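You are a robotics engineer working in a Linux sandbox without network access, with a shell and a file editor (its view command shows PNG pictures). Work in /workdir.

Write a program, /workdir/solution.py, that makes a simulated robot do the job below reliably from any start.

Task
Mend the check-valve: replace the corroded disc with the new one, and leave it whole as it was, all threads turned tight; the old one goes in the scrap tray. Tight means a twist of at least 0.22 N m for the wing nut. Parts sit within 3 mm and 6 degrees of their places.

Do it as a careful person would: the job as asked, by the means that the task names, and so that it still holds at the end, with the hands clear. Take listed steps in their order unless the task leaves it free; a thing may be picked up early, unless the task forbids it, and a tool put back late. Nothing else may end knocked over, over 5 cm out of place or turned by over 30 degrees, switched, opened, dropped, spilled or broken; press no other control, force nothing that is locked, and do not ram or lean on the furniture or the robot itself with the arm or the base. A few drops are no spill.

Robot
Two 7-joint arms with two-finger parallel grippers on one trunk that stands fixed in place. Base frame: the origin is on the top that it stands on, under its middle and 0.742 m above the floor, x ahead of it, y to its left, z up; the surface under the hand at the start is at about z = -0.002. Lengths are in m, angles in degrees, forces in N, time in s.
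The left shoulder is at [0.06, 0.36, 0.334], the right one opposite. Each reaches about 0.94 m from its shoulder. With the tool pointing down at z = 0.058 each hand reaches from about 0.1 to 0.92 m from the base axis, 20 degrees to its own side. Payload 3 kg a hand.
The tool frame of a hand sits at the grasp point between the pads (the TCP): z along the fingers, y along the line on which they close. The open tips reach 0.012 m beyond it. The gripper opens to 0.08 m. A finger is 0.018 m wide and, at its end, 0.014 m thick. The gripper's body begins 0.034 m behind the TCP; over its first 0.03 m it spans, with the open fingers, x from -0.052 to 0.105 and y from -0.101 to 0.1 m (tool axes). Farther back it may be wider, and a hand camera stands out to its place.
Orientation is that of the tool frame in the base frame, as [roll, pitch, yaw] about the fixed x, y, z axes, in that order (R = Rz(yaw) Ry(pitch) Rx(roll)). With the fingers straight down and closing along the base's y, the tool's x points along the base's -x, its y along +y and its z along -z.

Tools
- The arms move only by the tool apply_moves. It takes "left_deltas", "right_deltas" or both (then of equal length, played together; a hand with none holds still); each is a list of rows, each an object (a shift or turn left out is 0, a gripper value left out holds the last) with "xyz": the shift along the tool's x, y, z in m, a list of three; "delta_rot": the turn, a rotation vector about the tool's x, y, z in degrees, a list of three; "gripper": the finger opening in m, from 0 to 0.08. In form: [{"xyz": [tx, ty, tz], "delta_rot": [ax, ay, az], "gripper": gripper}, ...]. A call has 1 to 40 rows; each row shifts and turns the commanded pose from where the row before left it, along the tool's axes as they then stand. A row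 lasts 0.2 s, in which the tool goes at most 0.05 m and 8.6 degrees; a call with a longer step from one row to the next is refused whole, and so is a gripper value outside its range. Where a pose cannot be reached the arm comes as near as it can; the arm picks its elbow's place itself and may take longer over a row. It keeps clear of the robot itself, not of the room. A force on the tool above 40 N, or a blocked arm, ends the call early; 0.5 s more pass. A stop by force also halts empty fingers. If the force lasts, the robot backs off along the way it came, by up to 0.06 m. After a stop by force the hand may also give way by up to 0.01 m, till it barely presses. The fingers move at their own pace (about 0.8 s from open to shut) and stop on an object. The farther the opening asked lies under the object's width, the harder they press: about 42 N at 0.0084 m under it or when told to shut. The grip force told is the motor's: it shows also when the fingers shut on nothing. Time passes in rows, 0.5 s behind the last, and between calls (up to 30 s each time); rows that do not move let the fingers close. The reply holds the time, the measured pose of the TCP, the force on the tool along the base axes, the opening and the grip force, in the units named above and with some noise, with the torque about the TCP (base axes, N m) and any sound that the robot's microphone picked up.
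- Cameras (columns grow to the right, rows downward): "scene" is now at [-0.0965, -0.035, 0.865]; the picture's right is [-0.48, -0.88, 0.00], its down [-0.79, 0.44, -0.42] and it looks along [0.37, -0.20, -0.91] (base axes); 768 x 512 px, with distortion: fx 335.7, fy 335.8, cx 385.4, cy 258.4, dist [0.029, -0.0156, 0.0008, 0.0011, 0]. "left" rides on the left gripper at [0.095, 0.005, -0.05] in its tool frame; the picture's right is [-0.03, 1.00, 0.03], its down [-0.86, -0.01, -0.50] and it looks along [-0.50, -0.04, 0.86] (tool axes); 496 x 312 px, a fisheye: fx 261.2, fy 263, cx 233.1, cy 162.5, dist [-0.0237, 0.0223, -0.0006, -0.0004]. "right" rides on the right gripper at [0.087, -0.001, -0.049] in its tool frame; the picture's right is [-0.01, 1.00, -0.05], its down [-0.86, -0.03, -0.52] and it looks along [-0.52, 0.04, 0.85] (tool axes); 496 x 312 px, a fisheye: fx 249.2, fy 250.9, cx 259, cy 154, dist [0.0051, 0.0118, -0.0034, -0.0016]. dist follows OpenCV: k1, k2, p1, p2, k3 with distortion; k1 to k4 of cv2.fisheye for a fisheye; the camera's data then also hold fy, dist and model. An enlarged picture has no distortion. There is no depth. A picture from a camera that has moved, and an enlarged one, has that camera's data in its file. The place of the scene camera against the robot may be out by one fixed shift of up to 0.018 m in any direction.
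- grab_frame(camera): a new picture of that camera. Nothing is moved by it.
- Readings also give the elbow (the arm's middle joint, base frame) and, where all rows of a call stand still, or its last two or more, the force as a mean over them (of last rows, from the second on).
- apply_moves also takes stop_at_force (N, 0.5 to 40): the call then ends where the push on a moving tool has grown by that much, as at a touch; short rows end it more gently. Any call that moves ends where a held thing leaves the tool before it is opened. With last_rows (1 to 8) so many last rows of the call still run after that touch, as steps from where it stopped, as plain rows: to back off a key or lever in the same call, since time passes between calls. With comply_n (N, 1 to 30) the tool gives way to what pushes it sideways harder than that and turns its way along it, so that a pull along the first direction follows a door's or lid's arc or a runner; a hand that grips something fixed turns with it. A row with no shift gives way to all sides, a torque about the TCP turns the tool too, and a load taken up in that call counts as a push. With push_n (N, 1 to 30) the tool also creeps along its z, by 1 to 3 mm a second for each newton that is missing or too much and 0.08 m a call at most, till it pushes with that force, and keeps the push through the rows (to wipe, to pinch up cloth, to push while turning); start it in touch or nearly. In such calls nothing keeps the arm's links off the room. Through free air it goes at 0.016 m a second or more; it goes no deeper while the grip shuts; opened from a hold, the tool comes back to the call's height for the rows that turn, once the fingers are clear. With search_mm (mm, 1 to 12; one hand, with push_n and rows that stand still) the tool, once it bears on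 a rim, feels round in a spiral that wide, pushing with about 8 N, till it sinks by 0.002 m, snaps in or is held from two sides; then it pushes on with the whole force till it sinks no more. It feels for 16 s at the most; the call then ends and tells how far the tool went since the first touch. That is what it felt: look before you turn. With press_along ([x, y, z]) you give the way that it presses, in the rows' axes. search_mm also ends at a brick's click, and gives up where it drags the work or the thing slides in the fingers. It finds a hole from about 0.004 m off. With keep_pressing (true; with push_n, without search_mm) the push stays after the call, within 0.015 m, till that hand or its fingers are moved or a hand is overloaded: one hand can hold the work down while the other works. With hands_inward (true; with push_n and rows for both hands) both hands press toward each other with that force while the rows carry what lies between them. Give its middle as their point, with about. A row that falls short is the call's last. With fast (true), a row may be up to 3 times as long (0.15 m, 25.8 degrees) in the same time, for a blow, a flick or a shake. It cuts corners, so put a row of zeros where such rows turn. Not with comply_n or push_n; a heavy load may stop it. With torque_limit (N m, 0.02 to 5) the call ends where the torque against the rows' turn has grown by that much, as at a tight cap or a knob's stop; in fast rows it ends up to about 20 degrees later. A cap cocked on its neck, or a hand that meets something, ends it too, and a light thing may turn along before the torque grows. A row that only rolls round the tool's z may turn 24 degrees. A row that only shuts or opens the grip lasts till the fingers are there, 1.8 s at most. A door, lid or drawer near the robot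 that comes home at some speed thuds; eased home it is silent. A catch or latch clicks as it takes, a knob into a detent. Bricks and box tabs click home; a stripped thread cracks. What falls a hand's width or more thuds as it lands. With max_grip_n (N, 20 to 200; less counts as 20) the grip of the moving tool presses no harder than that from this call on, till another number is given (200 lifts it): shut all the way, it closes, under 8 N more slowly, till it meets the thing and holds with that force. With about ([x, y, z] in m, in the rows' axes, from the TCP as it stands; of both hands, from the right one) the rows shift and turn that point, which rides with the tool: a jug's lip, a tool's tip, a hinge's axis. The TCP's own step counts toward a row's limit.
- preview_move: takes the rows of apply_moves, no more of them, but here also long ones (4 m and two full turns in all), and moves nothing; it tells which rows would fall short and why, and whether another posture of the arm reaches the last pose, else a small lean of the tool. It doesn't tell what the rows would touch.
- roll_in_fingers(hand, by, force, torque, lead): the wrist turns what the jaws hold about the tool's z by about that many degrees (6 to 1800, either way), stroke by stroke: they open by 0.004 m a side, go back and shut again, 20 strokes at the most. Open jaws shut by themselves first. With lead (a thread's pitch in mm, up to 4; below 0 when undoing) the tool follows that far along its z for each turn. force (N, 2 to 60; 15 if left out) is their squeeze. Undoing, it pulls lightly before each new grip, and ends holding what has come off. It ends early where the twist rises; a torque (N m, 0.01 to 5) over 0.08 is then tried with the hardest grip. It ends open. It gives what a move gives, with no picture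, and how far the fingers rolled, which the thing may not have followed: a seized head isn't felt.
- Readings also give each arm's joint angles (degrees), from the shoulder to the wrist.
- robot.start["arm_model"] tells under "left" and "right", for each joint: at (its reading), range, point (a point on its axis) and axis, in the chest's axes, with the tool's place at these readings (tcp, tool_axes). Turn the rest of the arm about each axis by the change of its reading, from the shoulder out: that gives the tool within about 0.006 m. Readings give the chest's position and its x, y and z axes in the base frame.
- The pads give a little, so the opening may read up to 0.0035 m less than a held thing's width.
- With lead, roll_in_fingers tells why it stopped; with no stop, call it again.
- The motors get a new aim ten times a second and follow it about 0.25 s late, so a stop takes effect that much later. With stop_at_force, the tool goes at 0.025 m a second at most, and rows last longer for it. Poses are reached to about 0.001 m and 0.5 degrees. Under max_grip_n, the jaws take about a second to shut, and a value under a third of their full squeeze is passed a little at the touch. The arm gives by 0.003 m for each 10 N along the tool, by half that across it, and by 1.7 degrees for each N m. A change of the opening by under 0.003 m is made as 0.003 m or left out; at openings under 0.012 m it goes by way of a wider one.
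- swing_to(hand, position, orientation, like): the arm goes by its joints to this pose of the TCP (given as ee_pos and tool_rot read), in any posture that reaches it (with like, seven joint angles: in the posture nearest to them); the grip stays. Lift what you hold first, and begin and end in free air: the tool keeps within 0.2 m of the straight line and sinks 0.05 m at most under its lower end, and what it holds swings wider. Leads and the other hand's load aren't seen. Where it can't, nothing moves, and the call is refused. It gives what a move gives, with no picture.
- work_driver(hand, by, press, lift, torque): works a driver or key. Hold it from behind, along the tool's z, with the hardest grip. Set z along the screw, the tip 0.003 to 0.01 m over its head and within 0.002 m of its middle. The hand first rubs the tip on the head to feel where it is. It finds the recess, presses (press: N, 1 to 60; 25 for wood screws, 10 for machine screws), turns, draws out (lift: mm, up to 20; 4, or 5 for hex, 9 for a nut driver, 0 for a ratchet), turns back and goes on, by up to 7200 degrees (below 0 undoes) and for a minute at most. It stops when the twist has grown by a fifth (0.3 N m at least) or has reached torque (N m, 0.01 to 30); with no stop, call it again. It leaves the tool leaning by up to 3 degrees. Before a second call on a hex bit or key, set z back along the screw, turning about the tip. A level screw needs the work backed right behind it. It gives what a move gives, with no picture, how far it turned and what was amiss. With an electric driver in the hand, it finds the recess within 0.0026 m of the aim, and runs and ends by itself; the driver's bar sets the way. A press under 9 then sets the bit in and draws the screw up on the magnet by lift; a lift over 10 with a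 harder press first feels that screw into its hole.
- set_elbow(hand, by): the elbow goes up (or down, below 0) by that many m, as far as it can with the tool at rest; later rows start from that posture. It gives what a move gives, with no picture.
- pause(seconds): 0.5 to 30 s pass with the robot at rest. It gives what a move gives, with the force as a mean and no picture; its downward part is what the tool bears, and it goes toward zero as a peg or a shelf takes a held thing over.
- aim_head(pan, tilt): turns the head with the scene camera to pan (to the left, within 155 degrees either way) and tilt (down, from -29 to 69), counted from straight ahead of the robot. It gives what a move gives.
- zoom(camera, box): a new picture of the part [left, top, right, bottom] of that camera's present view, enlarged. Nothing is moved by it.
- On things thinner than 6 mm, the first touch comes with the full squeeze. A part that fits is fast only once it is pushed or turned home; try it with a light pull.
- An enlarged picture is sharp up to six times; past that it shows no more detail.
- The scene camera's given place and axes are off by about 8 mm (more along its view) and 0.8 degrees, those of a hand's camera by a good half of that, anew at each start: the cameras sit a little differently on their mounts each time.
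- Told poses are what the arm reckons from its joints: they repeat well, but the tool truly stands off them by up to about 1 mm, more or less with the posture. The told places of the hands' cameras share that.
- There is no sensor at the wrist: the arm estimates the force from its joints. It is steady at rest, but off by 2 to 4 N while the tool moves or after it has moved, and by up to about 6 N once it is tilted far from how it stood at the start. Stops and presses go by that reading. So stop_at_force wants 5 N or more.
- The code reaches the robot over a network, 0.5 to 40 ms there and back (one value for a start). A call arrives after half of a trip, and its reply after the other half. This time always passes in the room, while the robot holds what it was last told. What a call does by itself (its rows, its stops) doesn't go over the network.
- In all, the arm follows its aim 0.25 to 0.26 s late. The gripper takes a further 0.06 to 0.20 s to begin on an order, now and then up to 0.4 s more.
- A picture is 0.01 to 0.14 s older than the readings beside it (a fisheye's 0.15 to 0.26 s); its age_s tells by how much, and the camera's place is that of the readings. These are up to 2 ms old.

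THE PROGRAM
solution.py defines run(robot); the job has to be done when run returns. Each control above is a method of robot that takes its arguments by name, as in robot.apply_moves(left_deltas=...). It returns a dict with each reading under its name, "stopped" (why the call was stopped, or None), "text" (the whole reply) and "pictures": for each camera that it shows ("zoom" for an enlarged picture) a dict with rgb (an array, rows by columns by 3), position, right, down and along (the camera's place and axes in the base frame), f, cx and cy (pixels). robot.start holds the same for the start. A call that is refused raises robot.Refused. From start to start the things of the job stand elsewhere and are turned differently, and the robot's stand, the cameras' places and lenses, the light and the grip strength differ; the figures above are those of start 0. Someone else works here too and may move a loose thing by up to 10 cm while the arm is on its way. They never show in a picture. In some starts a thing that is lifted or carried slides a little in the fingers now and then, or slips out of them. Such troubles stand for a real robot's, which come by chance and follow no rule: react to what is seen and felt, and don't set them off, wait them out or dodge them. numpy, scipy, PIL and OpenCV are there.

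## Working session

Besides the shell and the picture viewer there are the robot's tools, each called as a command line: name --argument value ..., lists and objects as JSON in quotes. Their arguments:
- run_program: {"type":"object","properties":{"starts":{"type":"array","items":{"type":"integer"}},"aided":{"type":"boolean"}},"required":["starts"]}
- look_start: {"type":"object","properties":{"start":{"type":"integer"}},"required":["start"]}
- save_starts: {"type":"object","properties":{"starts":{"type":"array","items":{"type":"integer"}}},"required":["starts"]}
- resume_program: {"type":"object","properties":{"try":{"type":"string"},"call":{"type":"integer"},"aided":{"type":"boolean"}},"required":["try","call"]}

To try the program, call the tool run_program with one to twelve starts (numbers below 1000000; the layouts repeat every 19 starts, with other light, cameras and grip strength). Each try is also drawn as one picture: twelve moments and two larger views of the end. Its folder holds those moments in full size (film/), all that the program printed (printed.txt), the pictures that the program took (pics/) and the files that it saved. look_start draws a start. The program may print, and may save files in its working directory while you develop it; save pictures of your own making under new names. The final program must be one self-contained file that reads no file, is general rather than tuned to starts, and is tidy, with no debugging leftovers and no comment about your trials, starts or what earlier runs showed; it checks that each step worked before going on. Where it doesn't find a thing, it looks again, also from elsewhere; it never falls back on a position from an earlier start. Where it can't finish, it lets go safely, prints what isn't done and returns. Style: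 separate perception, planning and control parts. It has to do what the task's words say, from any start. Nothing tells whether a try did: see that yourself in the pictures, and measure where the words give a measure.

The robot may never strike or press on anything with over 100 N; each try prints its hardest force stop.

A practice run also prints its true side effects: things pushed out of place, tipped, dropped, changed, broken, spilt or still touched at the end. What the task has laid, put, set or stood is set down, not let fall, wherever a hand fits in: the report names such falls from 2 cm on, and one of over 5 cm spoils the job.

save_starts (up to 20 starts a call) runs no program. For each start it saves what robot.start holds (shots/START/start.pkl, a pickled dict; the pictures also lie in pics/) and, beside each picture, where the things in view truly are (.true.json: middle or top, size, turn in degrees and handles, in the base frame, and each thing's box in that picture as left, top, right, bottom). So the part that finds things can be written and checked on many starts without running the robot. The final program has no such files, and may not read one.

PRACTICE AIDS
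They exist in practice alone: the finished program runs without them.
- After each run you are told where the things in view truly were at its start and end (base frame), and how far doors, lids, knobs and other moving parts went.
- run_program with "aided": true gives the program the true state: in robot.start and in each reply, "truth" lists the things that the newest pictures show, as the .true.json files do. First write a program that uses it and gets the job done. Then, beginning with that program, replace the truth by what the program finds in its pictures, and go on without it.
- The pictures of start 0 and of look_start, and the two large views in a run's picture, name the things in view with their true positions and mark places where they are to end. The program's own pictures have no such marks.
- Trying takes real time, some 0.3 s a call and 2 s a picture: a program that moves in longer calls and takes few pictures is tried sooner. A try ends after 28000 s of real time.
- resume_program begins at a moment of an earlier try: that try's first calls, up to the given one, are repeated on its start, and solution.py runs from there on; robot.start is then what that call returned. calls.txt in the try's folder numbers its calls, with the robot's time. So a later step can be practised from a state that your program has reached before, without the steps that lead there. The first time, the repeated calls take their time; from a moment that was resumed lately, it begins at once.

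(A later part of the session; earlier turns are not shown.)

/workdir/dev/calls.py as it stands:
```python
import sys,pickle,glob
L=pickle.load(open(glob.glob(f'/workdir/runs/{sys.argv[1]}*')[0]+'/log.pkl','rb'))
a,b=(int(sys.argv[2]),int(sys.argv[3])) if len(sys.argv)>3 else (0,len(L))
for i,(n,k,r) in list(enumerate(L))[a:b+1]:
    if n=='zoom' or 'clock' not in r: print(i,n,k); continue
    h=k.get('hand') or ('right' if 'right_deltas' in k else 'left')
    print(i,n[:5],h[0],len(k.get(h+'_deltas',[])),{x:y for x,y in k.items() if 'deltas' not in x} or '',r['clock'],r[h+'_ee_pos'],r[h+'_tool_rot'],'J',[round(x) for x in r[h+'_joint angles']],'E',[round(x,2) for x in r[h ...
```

```bash
cd /workdir && sed -n '22,200p' runs/017_start4/printed.txt | grep -v "stopped in row.*as was asked" | cut -c1-215 | head -75; python3 dev/calls.py 017 50 110 | grep -v zoom | cut -c1-150 | head -24
```

```text
[46] 128s held wing nut shift [-0.9  0.2  0.2] turn [-0.1  0.4  2.1] sup 0.82 err [ 0.3 -0.2  0.7] yaw 0.0 tilt 0.4/0 | assumed err [-0.5 -0.1  1. ] yaw 2.1 tilt 0.1/0 #16
[47] 132s lowered, left 0.3 F [-1.6 -0.1  1.7]
[50] 135s match wing nut [ 241.4 -171.4   -7.5] yaw -21.9 sup 0.86 err [0.4 0.6 0.6] yaw 0.1 tilt 0.0/0 #17
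[50] 135s == take_off wing nut left
[65] 171s calib [ 361.  -350.7   -8.3] yaw -94.8 size 0.9778 cam [ 3.2 -7.5 -6. ] [ 0.   0.  -0.2] ['0.58#18', '0.51#19', '0.77#20', '0.72#21', '0.66#22']
[67] 175s stud h -0.36 (was 0.00) yaw -0 dyaw -0 sup 0.81 err [ 1.8 -0.1  1.1] yaw 0.5 tilt 0.0/0 #23
[69] 183s stroke -1 dz -3.3 h 0.4 w 15.1 F [ 1.4 -4.7 -9.4] T -0.12 elbow 0.6548 err [ 0.8 -0.1  0.9] yaw 0.9 tilt 0.0/0
[72] 191s stud h -0.09 (was 0.41) yaw 40 dyaw -1 sup 0.85 err [1.1 0.2 0.4] yaw 0.1 tilt 0.0/0 #24
[74] 198s stroke -1 dz -4.5 h 0.5 w 15.1 F [  2.3  -3.5 -19.4] T 0.0 elbow 0.6539 err [ 0.8 -0.1  0. ] yaw -0.7 tilt 0.0/0
[76] 205s stroke -1 dz -3.5 h 1.2 w 15.1 F [  3.8   1.4 -17.8] T -0.03 elbow 0.6542 err [ 0.8 -0.1  0.7] yaw -0.8 tilt 0.0/0
[78] 213s stroke -1 dz -3.8 h 1.8 w 15.1 F [  2.5   3.2 -17.7] T -0.05 elbow 0.6542 err [ 0.8 -0.1  0.3] yaw -1.6 tilt 0.0/0
[80] 220s stroke -1 dz -3.6 h 2.4 w 15.1 F [  3.7   0.9 -18.6] T -0.07 elbow 0.6541 err [ 0.8 -0.1  0.9] yaw -1.5 tilt 0.0/0
[82] 228s stroke -1 dz -3.9 h 3.0 w 15.1 F [  3.9   1.7 -18.1] T -0.06 elbow 0.654 err [ 0.8 -0.1  0.5] yaw -1.6 tilt 0.0/0
[84] 236s stroke -1 dz -4.1 h 3.7 w 15.1 F [  3.3   1.9 -14.1] T -0.03 elbow 0.653 err [ 0.8 -0.1  0.2] yaw -2.9 tilt 0.0/0
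[86] 243s stroke -1 dz -4.1 h 4.3 w 15.1 F [  2.6   0.5 -13.8] T -0.09 elbow 0.654 err [ 0.8 -0.1  0.8] yaw -3.4 tilt 0.0/0
[88] 251s stroke -1 dz -4.1 h 4.9 w 15.1 F [  3.6   2.7 -15.3] T -0.09 elbow 0.654 err [ 0.8 -0.1  0.4] yaw -3.7 tilt 0.0/0
[90] 259s stroke -1 dz -0.3 h 9.4 w 15.1 F [-2.3  1.6 -1.1] T -0.13 elbow 0.654 err [-0.3  1.   0.9] yaw -3.3 tilt 0.3/0
[92] 260s held wing nut shift [-0.3  0.5  0.1] turn [ 0.4 -0.5 -3.5] sup 0.87 err [-0.7  0.5  0.6] yaw -0.2 tilt 0.7/0 | assumed err [-0.1  0.5  0.7] yaw -3.7 tilt 0.4/0 #25
[94] 265s held wing nut shift [-0.2  0.5  0.2] turn [-0.4 -0.5 -3.6] sup 0.83 err [-1.3  0.6  0.4] yaw 0.0 tilt 0.2/0 | assumed err [-1.   1.   0.6] yaw -3.5 tilt 0.4/0 #26
[95] 269s lowered, left 0.0 F [-1.  -0.7  1.2]
[98] 271s match wing nut [292.  -80.3  -7.5] yaw 175.0 sup 0.83 err [ 1.  -0.3  0.6] yaw -0.0 tilt 0.0/0 #27
[98] 271s == bring bonnet right
[100] 277s match bonnet [ 360.5 -349.5   59.4] yaw -94.7 sup 0.69 err [-0.5  0.5  0.9] yaw 0.3 tilt 0.0/0 #28
[104] 283s held bonnet shift [-0.1  0.6  0.1] turn [0.  0.3 0.1] sup 0.78 err [-0.5  1.3  0.6] yaw 0.2 tilt 0.3/0 | assumed err [-0.4  0.7  0.8] yaw 0.3 tilt 0.2/0 #29
[106] 289s held bonnet shift [-0.1  0.4  0.1] turn [ 0.   0.3 -0. ] sup 0.80 err [-0.5  1.1  0.3] yaw -0.3 tilt 0.4/0 | assumed err [-0.6  0.7  0.4] yaw -0.3 tilt 0.3/0 #30
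[107] 293s lowered, left -0.3 F [-0.1 -1.7 -3.7]
[110] 296s match bonnet [311.1  48.8  -7.5] yaw -139.4 sup 0.81 err [0.1 0.8 1. ] yaw -0.4 tilt 0.0/0 #31
[110] 296s == bring corroded disc right
[112] 300s match corroded disc [ 360.3 -349.7   19.5] yaw -92.8 sup 0.50 err [-0.7  0.3  1.6] yaw 2.2 tilt 0.0/0 #32
[116] 306s held corroded disc shift [-0.1  0.3 -0.3] turn [ 0.  -0.4  0.8] sup 0.67 err [-0.1 -0.   1.8] yaw 1.4 tilt 0.4/0 | assumed err [-0.4 -0.4  1.5] yaw 2.2 tilt 0.0/0 #33
[118] 310s held corroded disc shift [ 0.2  0.4 -0.1] turn [ 0.  -0.5  1. ] sup 0.71 err [-0.8  0.3  1.5] yaw 0.7 tilt 0.6/0 | assumed err [-0.8  0.   1.3] yaw 1.7 tilt 0.0/0 #34
[119] 313s lowered, left 1.0 F [-0.3  0.4 -3. ]
[122] 316s match corroded disc [ 381.9 -568.7   -3.5] yaw -95.8 sup 0.70 err [-0.1  0.3  0.6] yaw 0.2 tilt 0.0/0 #35
[122] 316s == bring new disc right
[124] 320s match new disc [ 350.7 -174.8   -7.5] yaw -1.5 sup 0.83 err [-0.3  0.2  0.6] yaw -67.5 tilt 0.0/0 #36
[128] 325s held new disc shift [0.6 0.3 0.1] turn [ 0.  -0.1  0.2] sup 0.81 err [-0.1  0.4  0.9] yaw -67.6 tilt 0.2/0 | assumed err [0.4 0.6 0.8] yaw -67.5 tilt 0.1/0 #37
[130] 328s held new disc shift [ 0.8  0.7 -0.4] turn [ 0.  -0.5  0. ] sup 0.79 err [-0.7  0.9  1.4] yaw -67.3 tilt 0.3/0 | assumed err [0.1 0.8 0.8] yaw -67.2 tilt 0.3/0 #38
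[131] 334s lowered, left -0.4 F [-0.5  0.2 -1.1]
[134] 338s match new disc [ 360.4 -350.8   19.5] yaw 0.9 sup 0.57 err [-0.6  0.2  1.6] yaw -67.1 tilt 0.0/0 #39
[134] 338s == bring bonnet right
[139] 353s match bonnet [310.9  47.9  -7.5] yaw -139.0 sup 0.85 err [-0.1 -0.1  1. ] yaw 0.0 tilt 0.0/0 #40
[143] 358s held bonnet shift [ 0.4 -0.2  0.5] turn [ 0.1 -0.1  0.1] sup 0.75 err [-0.   0.3  0.6] yaw -0.1 tilt 0.1/0 | assumed err [ 0.2 -0.1  1.1] yaw 0.0 tilt 0.1/0 #41
[145] 363s held bonnet shift [ 0.1 -0.4  0.6] turn [ 0.   0.3 -0.2] sup 0.76 err [-0.3 -0.5  0.7] yaw -0.1 tilt 0.1/0 | assumed err [ 0.1 -0.3  1.3] yaw -0.3 tilt 0.4/0 #42
[146] 369s lowered, left 0.6 F [-1.1  0.7 -0.9]
[149] 372s match bonnet [ 360.4 -350.3   59.4] yaw -94.4 sup 0.71 err [ 0.4 -0.3  0.9] yaw -0.4 tilt 0.0/0 #43
[149] 372s == put_on wing nut left
[151] 378s match wing nut [ 241.1 -171.3   -7.5] yaw -21.7 sup 0.86 err [0.1 0.7 0.6] yaw 0.3 tilt 0.0/0 #44
[155] 383s held wing nut shift [-0.3 -0.1 -0.1] turn [ 0.   0.1 -0.2] sup 0.79 err [-0.5  0.1  0.4] yaw 0.4 tilt 0.1/0 | assumed err [-0.3 -0.1  0.3] yaw 0.3 tilt 0.0/0 #45
[157] 392s held wing nut shift [-0.6  0.1  0.4] turn [-0.  -0.1 -0.1] sup 0.85 err [1.2 0.  0.8] yaw 0.5 tilt 0.3/0 | assumed err [ 0.8 -0.4  1.3] yaw 0.4 tilt 0.3/0 #46
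[158] 396s lowered, left -2.1 F [-1.3  1.7  2. ]
[161] 408s stroke 1 dz 0.9 h 4.5 w 15.1 F [-1.2  1.2  3.2] T 0.05 elbow 0.4789 err [ 0.3 -0.3  1. ] yaw -0.1 tilt 0.0/0
[163] 414s stroke 1 dz 0.3 h 3.8 w 15.1 F [ 2.5 -1.4  0.6] T -0.03 elbow 0.476 err [ 0.3 -0.3  1.3] yaw 0.6 tilt 0.0/0
[165] 421s stroke 1 dz 0.8 h 3.2 w 15.1 F [-0.6  2.4  3.9] T 0.07 elbow 0.476 err [ 0.3 -0.3  0.7] yaw -0.1 tilt 0.0/0
[167] 428s stroke 1 dz 0.8 h 2.6 w 15.1 F [-1.3  1.   4.5] T 0.15 elbow 0.4741 err [ 0.3 -0.3  1.1] yaw 0.7 tilt 0.0/0
[169] 434s stroke 1 dz 0.6 h 2.0 w 15.1 F [-0.2  0.8  2.9] T 0.0 elbow 0.4731 err [ 0.3 -0.3  0.5] yaw -0.4 tilt 0.0/0
[171] 441s stroke 1 dz 0.9 h 1.3 w 15.1 F [-2.   1.6  1.9] T -0.09 elbow 0.471 err [ 0.3 -0.3  0.8] yaw -0.4 tilt 0.0/0
[173] 448s stroke 1 dz 0.1 h 0.7 w 15.1 F [-2.4  0.3  1. ] T 0.0 elbow 0.47 err [ 0.3 -0.3  1.2] yaw 0.0 tilt 0.0/0
[176] 451s stud h 0.40 (was 0.71) yaw 75 dyaw 1 sup 0.88 err [ 0.2 -0.4  0.9] yaw 0.8 tilt 0.0/0 #47
[176] 451s == put_on wing nut left
[176] 451s MISHAP neither hand has room or reach for it
Traceback (most recent call last):
  File "solution.py", line 1415, in run
    try: _real_run(_R)
         ~~~~~~~~~^^^^
  File "solution.py", line 1323, in run
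    Job(robot).mend()
    ~~~~~~~~~~~~~~~^^
  File "solution.py", line 1316, in mend
    self.put_on(nut)
    ~~~~~~~~~~~^^^^^
  File "solution.py", line 1377, in g
    r = f(*a, **k)
  File "solution.py", line 1282, in put_on
    self.pick(nut, lambda planner, leeway: planner.transfer(nut, seat_targets(nut), leeway))
    ~~~~~~~~~^^^^^^^^^^^^^^^^^^^^^^^^^^^^^^^^^^^^^^^^^^^^^^^^^^^^^^^^^^^^^^^^^^^^^^^^^^^^^^^
51 apply l 15  138.8 [0.2412, -0.1705, 0.3802] [179.8, -0.2, 160.1] J [69, 0, 2, 111, 0, 69, 51] E [0.09, 0.28, 0.65] F [-0.8, 0.2, -0.3] T -0.12 w 0.
52 swing l 0 {'hand': 'left', 'position': [0.509972, 0.359788, 0.39999999999999997], 'orientation': [180, 0, -180.0], 'like': [-0.0, -20, 0, 130, 0, 7
53 swing r 0 {'hand': 'right', 'position': [0.509579728006208, -0.34526599199016744, 0.39999999999999997], 'orientation': [180, 0, -178.09666511057242
54 apply r 35  153.7 [0.3931, -0.3581, 0.141] [-179.9, 0.1, -0.3] J [37, -17, -44, 167, -26, 28, -162] E [0.07, -0.43, 0.65] F [-1.1, -0.9, -0.2] T -0
56 apply r 18  157.9 [0.3505, -0.4313, 0.1467] [179.5, 15.0, -90.4] J [17, -24, -44, 171, -4, 33, -108] E [0.01, -0.44, 0.65] F [-0.1, -2.3, -0.6] T -
58 apply r 16  161.6 [0.3504, -0.3518, 0.2825] [-179.7, -30.0, -75.1] J [13, -46, 5, 169, -30, 61, -73] E [-0.11, -0.39, 0.61] F [-2.3, 0.3, -2.0] T -
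61 apply r 27  167.6 [0.3839, -0.3525, 0.1541] [179.9, -29.7, 150.1] J [-9, -4, 4, 151, 14, 61, 15] E [0.12, -0.36, 0.66] F [-0.7, -0.3, 0.2] T 0.02 w
63 apply r 15  171.1 [0.3394, -0.2308, 0.2509] [179.8, 0.1, 105.1] J [-3, -43, 31, 166, 25, 56, 81] E [-0.1, -0.31, 0.61] F [-1.7, -1.6, 0.3] T -0.08 
66 apply r 14  175.3 [0.3574, -0.405, 0.1105] [179.8, -0.1, 85.5] J [-26, -12, 22, 174, 15, 18, 76] E [0.08, -0.34, 0.66] F [-1.7, 0.0, -1.4] T -0.15 
68 apply r 9  178.5 [0.3565, -0.4039, 0.0844] [-179.9, -0.1, 85.5] J [-30, -4, 24, 173, 9, 10, 80] E [0.12, -0.36, 0.65] F [-6.6, -1.9, -1.4] T -0.16 
69 apply r 21  183.2 [0.3573, -0.4058, 0.0851] [-180.0, -0.1, -53.8] J [-3, -4, -7, 173, -3, 10, -133] E [0.12, -0.37, 0.65] F [1.4, -4.7, -9.4] T -0.
70 apply r 2  184.8 [0.3574, -0.4058, 0.0851] [-180.0, -0.1, -53.7] J [-3, -4, -7, 173, -3, 10, -133] E [0.12, -0.37, 0.66] F [-0.9, -1.7, -0.6] T -0.
71 apply r 30  191.3 [0.3578, -0.4055, 0.1109] [179.9, -0.1, 125.9] J [7, -12, -19, 174, -12, 18, 54] E [0.08, -0.39, 0.66] F [-0.7, -1.6, -0.2] T -0.
73 apply r 9  194.9 [0.3563, -0.4049, 0.0834] [179.9, 0.1, 125.1] J [9, -4, -20, 173, -7, 10, 51] E [0.12, -0.38, 0.65] F [-1.9, 1.1, 0.3] T -0.2 w 0.
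74 apply r 10  197.5 [0.3567, -0.4053, 0.0842] [-180.0, -0.1, -53.4] J [33, -5, -48, 173, -20, 11, -122] E [0.12, -0.4, 0.65] F [2.3, -3.5, -19.4] T 0
75 apply r 16  202.7 [0.357, -0.4056, 0.0849] [-179.9, 0.4, 126.5] J [12, -4, -23, 173, -11, 10, 52] E [0.12, -0.38, 0.65] F [-1.2, -2.5, 1.4] T -0.04
76 apply r 10  205.3 [0.356, -0.4043, 0.0858] [180.0, -0.1, -53.2] J [32, -5, -47, 173, -21, 11, -121] E [0.12, -0.4, 0.65] F [3.8, 1.4, -17.8] T -0.0
77 apply r 16  210.3 [0.357, -0.4059, 0.0855] [179.9, 0.0, 126.3] J [13, -4, -24, 173, -9, 11, 51] E [0.12, -0.38, 0.65] F [-1.6, -3.8, 0.4] T -0.04 w
78 apply r 10  212.9 [0.3558, -0.4044, 0.0861] [-180.0, -0.1, -53.1] J [36, -6, -52, 173, -24, 12, -119] E [0.11, -0.4, 0.65] F [2.5, 3.2, -17.7] T -0
79 apply r 16  217.9 [0.357, -0.4058, 0.0863] [179.8, 0.1, 126.4] J [12, -4, -24, 173, -9, 11, 51] E [0.12, -0.38, 0.66] F [-1.6, -1.7, 0.4] T -0.09 w
80 apply r 10  220.4 [0.3558, -0.4045, 0.087] [180.0, 0.0, -53.3] J [36, -6, -52, 173, -24, 12, -119] E [0.11, -0.4, 0.65] F [3.7, 0.9, -18.6] T -0.07
81 apply r 16  225.5 [0.3567, -0.4053, 0.0866] [-179.9, 0.2, 126.3] J [12, -4, -24, 173, -11, 11, 52] E [0.12, -0.38, 0.65] F [-2.2, -2.6, -0.6] T -0.
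82 apply r 10  228.1 [0.3562, -0.4047, 0.0873] [-180.0, 0.0, -53.4] J [37, -6, -53, 173, -25, 12, -119] E [0.11, -0.41, 0.65] F [3.9, 1.7, -18.1] T -0
83 apply r 16  233.2 [0.3567, -0.4054, 0.0869] [180.0, 0.3, 126.5] J [12, -5, -24, 173, -11, 11, 52] E [0.12, -0.38, 0.66] F [-2.8, -2.8, -0.2] T -0.0
```

```bash
cd /workdir && ls && ls src dev runs && wc -l src/*.py && cat src/a_*.py src/b_*.py
```

```text
dev
pics
runs
shots
solution.py
src
start0
tab.py
dev:
ba.py
base.py
body.pkl
build.py
calls.py
ed.py
mfit.py
mont.py
off13.npy
replay.py
show.py
suffix.py
t1.py
t2.py
t3.py
t4.py
t5.py
t6.py
t7.py
tplan.py
vis.py

runs:
002_start1
003_start2
004_start0
006_start13
007_start13
008_start13
009_start13
010_start13
011_start13
012_start13
013_start0
013_start13
013_start4
014_start13
015_start4
016_start4
017_start4

src:
a_geometry.py
b_models.py
c_vision.py
d_finding.py
e_planning.py
f_control.py
g_job.py
  201 src/a_geometry.py
  117 src/b_models.py
  245 src/c_vision.py
  142 src/d_finding.py
  232 src/e_planning.py
  126 src/f_control.py
  254 src/g_job.py
 1317 total
"""Replaces the corroded disc of a bilge check-valve and closes the valve again."""
import functools
import itertools
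from collections import namedtuple

import cv2
import numpy as np
from scipy.spatial import ConvexHull
from scipy.spatial.transform import Rotation

MM = 0.001
X, Y, Z = np.eye(3)


# ---------------------------------------------------------------------------
# Geometry
# ---------------------------------------------------------------------------

def unit(v):
    return v / (np.linalg.norm(v, axis=-1, keepdims=True) + 1e-12)


def wrap(angle, period=360.0):
    """The angle brought within half a period of zero."""
    return (angle + period / 2) % period - period / 2


def heading(v):
    return float(np.degrees(np.arctan2(v[1], v[0])))


def angle_between(a, b):
    return float(np.degrees(np.arccos(np.clip(unit(a) @ unit(b), -1, 1))))


def flat_distance(a, b):
    return float(np.hypot(a[0] - b[0], a[1] - b[1]))


class Pose:
    """A frame: origin p and axes R (as columns)."""

    def __init__(self, p=(0, 0, 0), R=np.eye(3)):
        self.p, self.R = np.array(p, float), np.array(R, float)

    def __matmul__(self, other):
        return Pose(self.p + self.R @ other.p, self.R @ other.R)

    def __call__(self, points):
        return np.asarray(points, float) @ self.R.T + self.p

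    def inverse(self):
        return Pose(-self.R.T @ self.p, self.R.T)

    def shifted(self, by):
        return Pose(self.p + by, self.R)

    def turned(self, rotvec):
        """Turned about its own origin by a rotation vector in outer axes, in degrees."""
        return Pose(self.p, turn(rotvec).R @ self.R)

    def rotvec_to(self, other):
        return Rotation.from_matrix(self.R.T @ other.R).as_rotvec(degrees=True)

    def towards(self, other, share):
        return (self @ turn(share * self.rotvec_to(other))).shifted(share * (other.p - self.p))

    @property
    def yaw(self):
        return heading(self.R[:, 0])

    @property
    def tilt(self):
        return angle_between(self.R[:, 2], Z)


def turn(rotvec):
    return Pose(R=cv2.Rodrigues(np.radians(np.array(rotvec, float)))[0])


def standing(place, yaw):
    return Pose(place) @ turn([0, 0, yaw])


def ring(radius, z, x=0.0, y=0.0, corners=32):
    a = np.arange(corners) * 2 * np.pi / corners
    return np.c_[x + radius * np.cos(a), y + radius * np.sin(a), np.full(corners, z)]


def lathe(*profile, **where):
    """Corner points of a convex solid of revolution, from (radius, z) pairs."""
    return np.vstack([ring(radius, z, **where) for radius, z in profile])


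def block(xs, ys, zs):
    return np.array(list(itertools.product(xs, ys, zs)), float)


class Shape:
    """A union of convex solids, with points along the edges that a picture may show.

    marks are closed lines drawn on faces, given as (points, normal of the face).
    """

    def __init__(self, solids, marks=(), scale=MM, spacing=2.5 * MM):
        self.solids = [np.asarray(s) * scale for s in solids]
        self.corners = np.vstack(self.solids)
        self.middle = (self.corners.min(0) + self.corners.max(0)) / 2
        self.radius = np.linalg.norm(self.corners - self.middle, axis=1).max()
        hulls = [ConvexHull(s) for s in self.solids]
        self.planes = [np.unique(h.equations.round(7), axis=0) for h in hulls]
        edges = []
        for hull in hulls:
            normals = hull.equations[:, :3]
            for i, k in itertools.product(range(len(normals)), range(3)):
                j = hull.neighbors[i, k]
                if j > i and normals[i] @ normals[j] < 0.9999:
                    edges.append((*hull.points[np.delete(hull.simplices[i], k)], normals[i], normals[j]))
        solid_edges = len(edges)
        for line, normal in marks:
            edges += [(a * scale, b * scale, normal, normal) for a, b in zip(line, np.roll(line, 1, 0))]
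        a, b, first, second = (np.array(e) for e in zip(*edges))
        counts = np.maximum(1, np.round(np.linalg.norm(b - a, axis=1) / spacing)).astype(int)
        edge = np.repeat(np.arange(len(a)), counts)
        share = np.concatenate([(np.arange(n) + 0.5) / n for n in counts])
        points = a[edge] + share[:, None] * (b - a)[edge]
        outer = self.distance(points) > -0.1 * MM
        edge, self.points = edge[outer], points[outer]
        self.tangents, self.first, self.second = unit(b - a)[edge], first[edge], second[edge]
        self.lengths = (np.linalg.norm(b - a, axis=1) / counts)[edge]
        self.sharp = (np.sum(self.first * self.second, 1) < 0.85) | (edge >= solid_edges)

    def distance(self, points):
        """A lower bound of the points' distance from the shape; negative inside."""
        return np.min([(points @ p[:, :3].T + p[:, 3]).max(1) for p in self.planes], axis=0)

    def hides(self, points, eye):
        """Which of the points the shape hides from the eye."""
        hidden = np.zeros(len(points), bool)
        for planes in self.planes:
            room = -(planes[:, :3] @ eye + planes[:, 3] + 0.15 * MM)
            rate = (points - eye) @ planes[:, :3].T + 1e-12
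            share = room / rate
            enter = np.where(rate < 0, share, 0).max(1, initial=0)
            hidden |= enter < np.where(rate > 0, share, 1).min(1, initial=1)
        return hidden

    def edges_seen_from(self, eye):
        """Indices of the visible edge points, and which of them lie on an outline."""
        first = np.sum(self.first * (eye - self.points), 1) > 0
        second = np.sum(self.second * (eye - self.points), 1) > 0
        seen = np.flatnonzero((first != second) | (first & self.sharp))
        seen = seen[~self.hides(self.points[seen], eye)]
        return seen, (first != second)[seen]


class Thing:
    """A shape at a place in the base frame, enlarged by size."""

    def __init__(self, shape, pose, size=1.0):
        self.shape, self.pose, self.size = shape, pose, size

    def at(self, pose):
        return Thing(self.shape, pose, self.size)

    def placed(self, points):
        return self.pose(np.asarray(points) * self.size)

    def local(self, points):
        return (np.asarray(points) - self.pose.p) @ self.pose.R / self.size

    @property
    def middle(self):
        return self.placed(self.shape.middle)

    @property
    def radius(self):
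        return self.shape.radius * self.size

    @property
    def foot(self):
        return self.placed(self.shape.corners)[:, 2].min()

    def distance(self, points):
        return self.shape.distance(self.local(np.atleast_2d(points))) * self.size

    def hides(self, points, eye):
        near = np.linalg.norm(np.cross(unit(points - eye), self.middle - eye), axis=1) < self.radius
        if near.any():
            near[near] = self.shape.hides(self.local(points[near]), self.local(eye))
        return near

    def comes_near(self, points, margin):
        points = points[np.linalg.norm(points - self.middle, axis=1) < self.radius + margin]
        return len(points) > 0 and self.distance(points).min() < margin

    def touches(self, other, margin):
        if np.linalg.norm(self.middle - other.middle) > self.radius + other.radius + margin:
            return False
        return (other.comes_near(self.placed(self.shape.points), margin)
                or self.comes_near(other.placed(other.shape.points), margin))
from a_geometry import *
# ---------------------------------------------------------------------------
# Models. Lengths are in mm at size 1; each origin is the middle of the foot.
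# ---------------------------------------------------------------------------

STUD_X = 56.3
DISC_SEAT, BONNET_SEAT, NUT_SEAT = 27.6, 68.4, 80.7
THREAD_LENGTH = 8.2
PITCH = 1.25 * MM
FINGER_TIP = 12 * MM
TRAY_HEIGHT, TRAY_FLOOR = 30 * MM, 4 * MM
LEAFLET_WIDTH = 430 * MM


def lozenge(low, high):
    ends = [lathe((12.5, low), (12.5, high), x=x) for x in (-STUD_X, STUD_X)]
    return np.vstack([lathe((35, low), (35, high))] + ends)


def pipe(radius, start, end):
    return lathe((radius, start), (radius, end))[:, ::-1] + [0, 0, 33.9]


def bonnet_solids(z):
    return [lathe((23.5, z), (25, z + 6.5)), lozenge(z + 6.1, z + 12.1),
            lathe((14.5, z + 12.1), (14.5, z + 41), (11.6, z + 43.9))]


def wing(side):
    outline = [(6, 2.2), (11.7, 3.9), (17.5, 12.8), (17.5, 20.4), (14.6, 22.4), (9.7, 20.4), (5.7, 10.3)]
    return np.array([(side * x, y, z) for x, z in outline for y in (-2.2, 2.2)])


def tray_shape(length, width):
    x, y, wall, height = length / 2, width / 2, 5 * MM, (0, TRAY_HEIGHT)
    walls = [block((s * x, s * (x - wall)), (-y, y), height) for s in (-1, 1)]
    walls += [block((-x, x), (s * y, s * (y - wall)), height) for s in (-1, 1)]
    return Shape(walls + [block((-x, x), (-y, y), (0, TRAY_FLOOR))], scale=1, spacing=8 * MM)


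def leaflet_shape(width):
    """A card tent whose near foot runs along y."""
    corners = [(x, y, z) for x, z in ((0, 0), (0.1, 0.28), (0.2, 0)) for y in (-width / 2, width / 2)]
    return Shape([corners], scale=1, spacing=0.02)


BODY_SOLIDS = [block((-80.7, 80.7), (-48.6, 48.6), (0, 6.5)), lathe((34.6, 7.5), (34.6, 67.4)),
               lozenge(66.4, 73.9), pipe(17.5, -86.5, 86.5), pipe(32.7, 85.6, 94.1), pipe(32.7, -94.1, -85.6)]
BODY_SOLIDS += [lathe((3.9, 73.9), (3.9, 90.9), (2.1, 95.2), x=x, corners=16) for x in (-STUD_X, STUD_X)]
BODY = Shape(BODY_SOLIDS, [(ring(25.8, 74.4), Z), (ring(34, 74.4), Z)], spacing=4 * MM)
CLOSED_VALVE = Shape(BODY_SOLIDS + bonnet_solids(BONNET_SEAT)[1:], spacing=4 * MM)
BONNET = Shape(bonnet_solids(0), [(ring(4.8, 12.1, x=x, corners=16), Z) for x in (-STUD_X, STUD_X)])
NUT = Shape([lathe((8.25, 0.2), (8.25, 10.3)), wing(-1), wing(1)], [(ring(4.3, 10.3, corners=20), Z)],
            spacing=1.3 * MM)
DISC = Shape([lathe((15.5, 0), (21, 13.4)), lathe((23.2, 13.2), (23.2, 18.1), (21.9, 19.8)),
              lathe((6.75, 19), (6.75, 66), (3.9, 71.8), corners=20)], spacing=2 * MM)

FINGER = Shape([block((-9.5, 9.5), (0, 14.5), (-6, 12)),
                np.vstack([block((-9.5, 9.5), (8, 15), [-5]), block((-10.5, 10.5), (12, 27), (-20, -36))])],
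               spacing=5 * MM)
PALM = Shape([np.vstack([block((-30, 30), (-102, 102), (-34, -125)), block((-52, 40), (-40, 40), (-34, -125))]),
              block((66, 114), (-26, 26), (-34, -85)), block((30, 100), (-15, 15), (-60, -130)),
              lathe((62, -120), (62, -295), corners=12)], spacing=15 * MM)
WRIST = Shape([lathe((60, -75), (95, -30), (95, 75), corners=12)], spacing=30 * MM)
SHOULDER = Shape([np.vstack([lathe((70, 150), (75, 530), corners=12)]
                            + [lathe((72, 270), (72, 410), y=y, corners=12) for y in (-65, 65)])], spacing=40 * MM)
ARM_BASE = Shape([lathe((85, 0), (85, 700), corners=12)], spacing=40 * MM)
MAST = Shape([lathe((50, 0), (50, 900), corners=12)], spacing=40 * MM)


def hand_things(tool, opening):
    """The two fingers and the rest of the hand."""
    fingers = [Thing(FINGER, tool @ turn([0, 0, a]) @ Pose([0, opening / 2, 0])) for a in (0, 180)]
    return fingers + [Thing(PALM, tool)]


# grip: height of the grasp; width: the part's width there; opening: of the jaws on their way to it
Kind = namedtuple("Kind", "shape colour grip width opening")
WING_NUT = Kind(NUT, "brass", 14.0, 16.5, 30.0)
VALVE_BONNET = Kind(BONNET, "red", 32.0, 29.0, 50.0)
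NEW_DISC = Kind(DISC, "brass", 65.0, 13.5, 30.0)
OLD_DISC = NEW_DISC._replace(colour="green")


class Part(Thing):
    """A loose part of the valve; seat is its pose in the whole valve, and lost tells that pose is outdated."""

    def __init__(self, name, kind, valve, seat):
        self.name, self.kind, self.lost = name, kind, False
        self.seat = valve.pose @ Pose(np.array(seat) * MM * valve.size)
        self.grip = kind.grip * MM * valve.size * Z
        self.width, self.opening = kind.width * MM * valve.size, kind.opening * MM
        super().__init__(kind.shape, self.seat, valve.size)

    @property
    def over_seat(self):
        """The height over its seat, or infinity where it is not in line with it."""
        in_line = not self.lost and flat_distance(self.pose.p, self.seat.p) < 3 * MM
        return self.pose.p[2] - self.seat.p[2] if in_line else np.inf


class World:
    """What is known about the bench."""

    def __init__(self, parked_arms):
        self.valve = self.leaflet = self.tray = self.map = None
        self.parts = []
        self.stands = [Thing(MAST, Pose())] + [Thing(shape, pose) for pose in parked_arms
                                               for shape in (ARM_BASE, SHOULDER)]

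    @property
    def table(self):
        return self.valve.pose.p[2] if self.valve else 0.0

    def things(self, *without):
        known = [self.valve, self.leaflet, self.tray] + [p for p in self.parts if not p.lost] + self.stands
        return [t for t in known if t is not None and t not in without]
```

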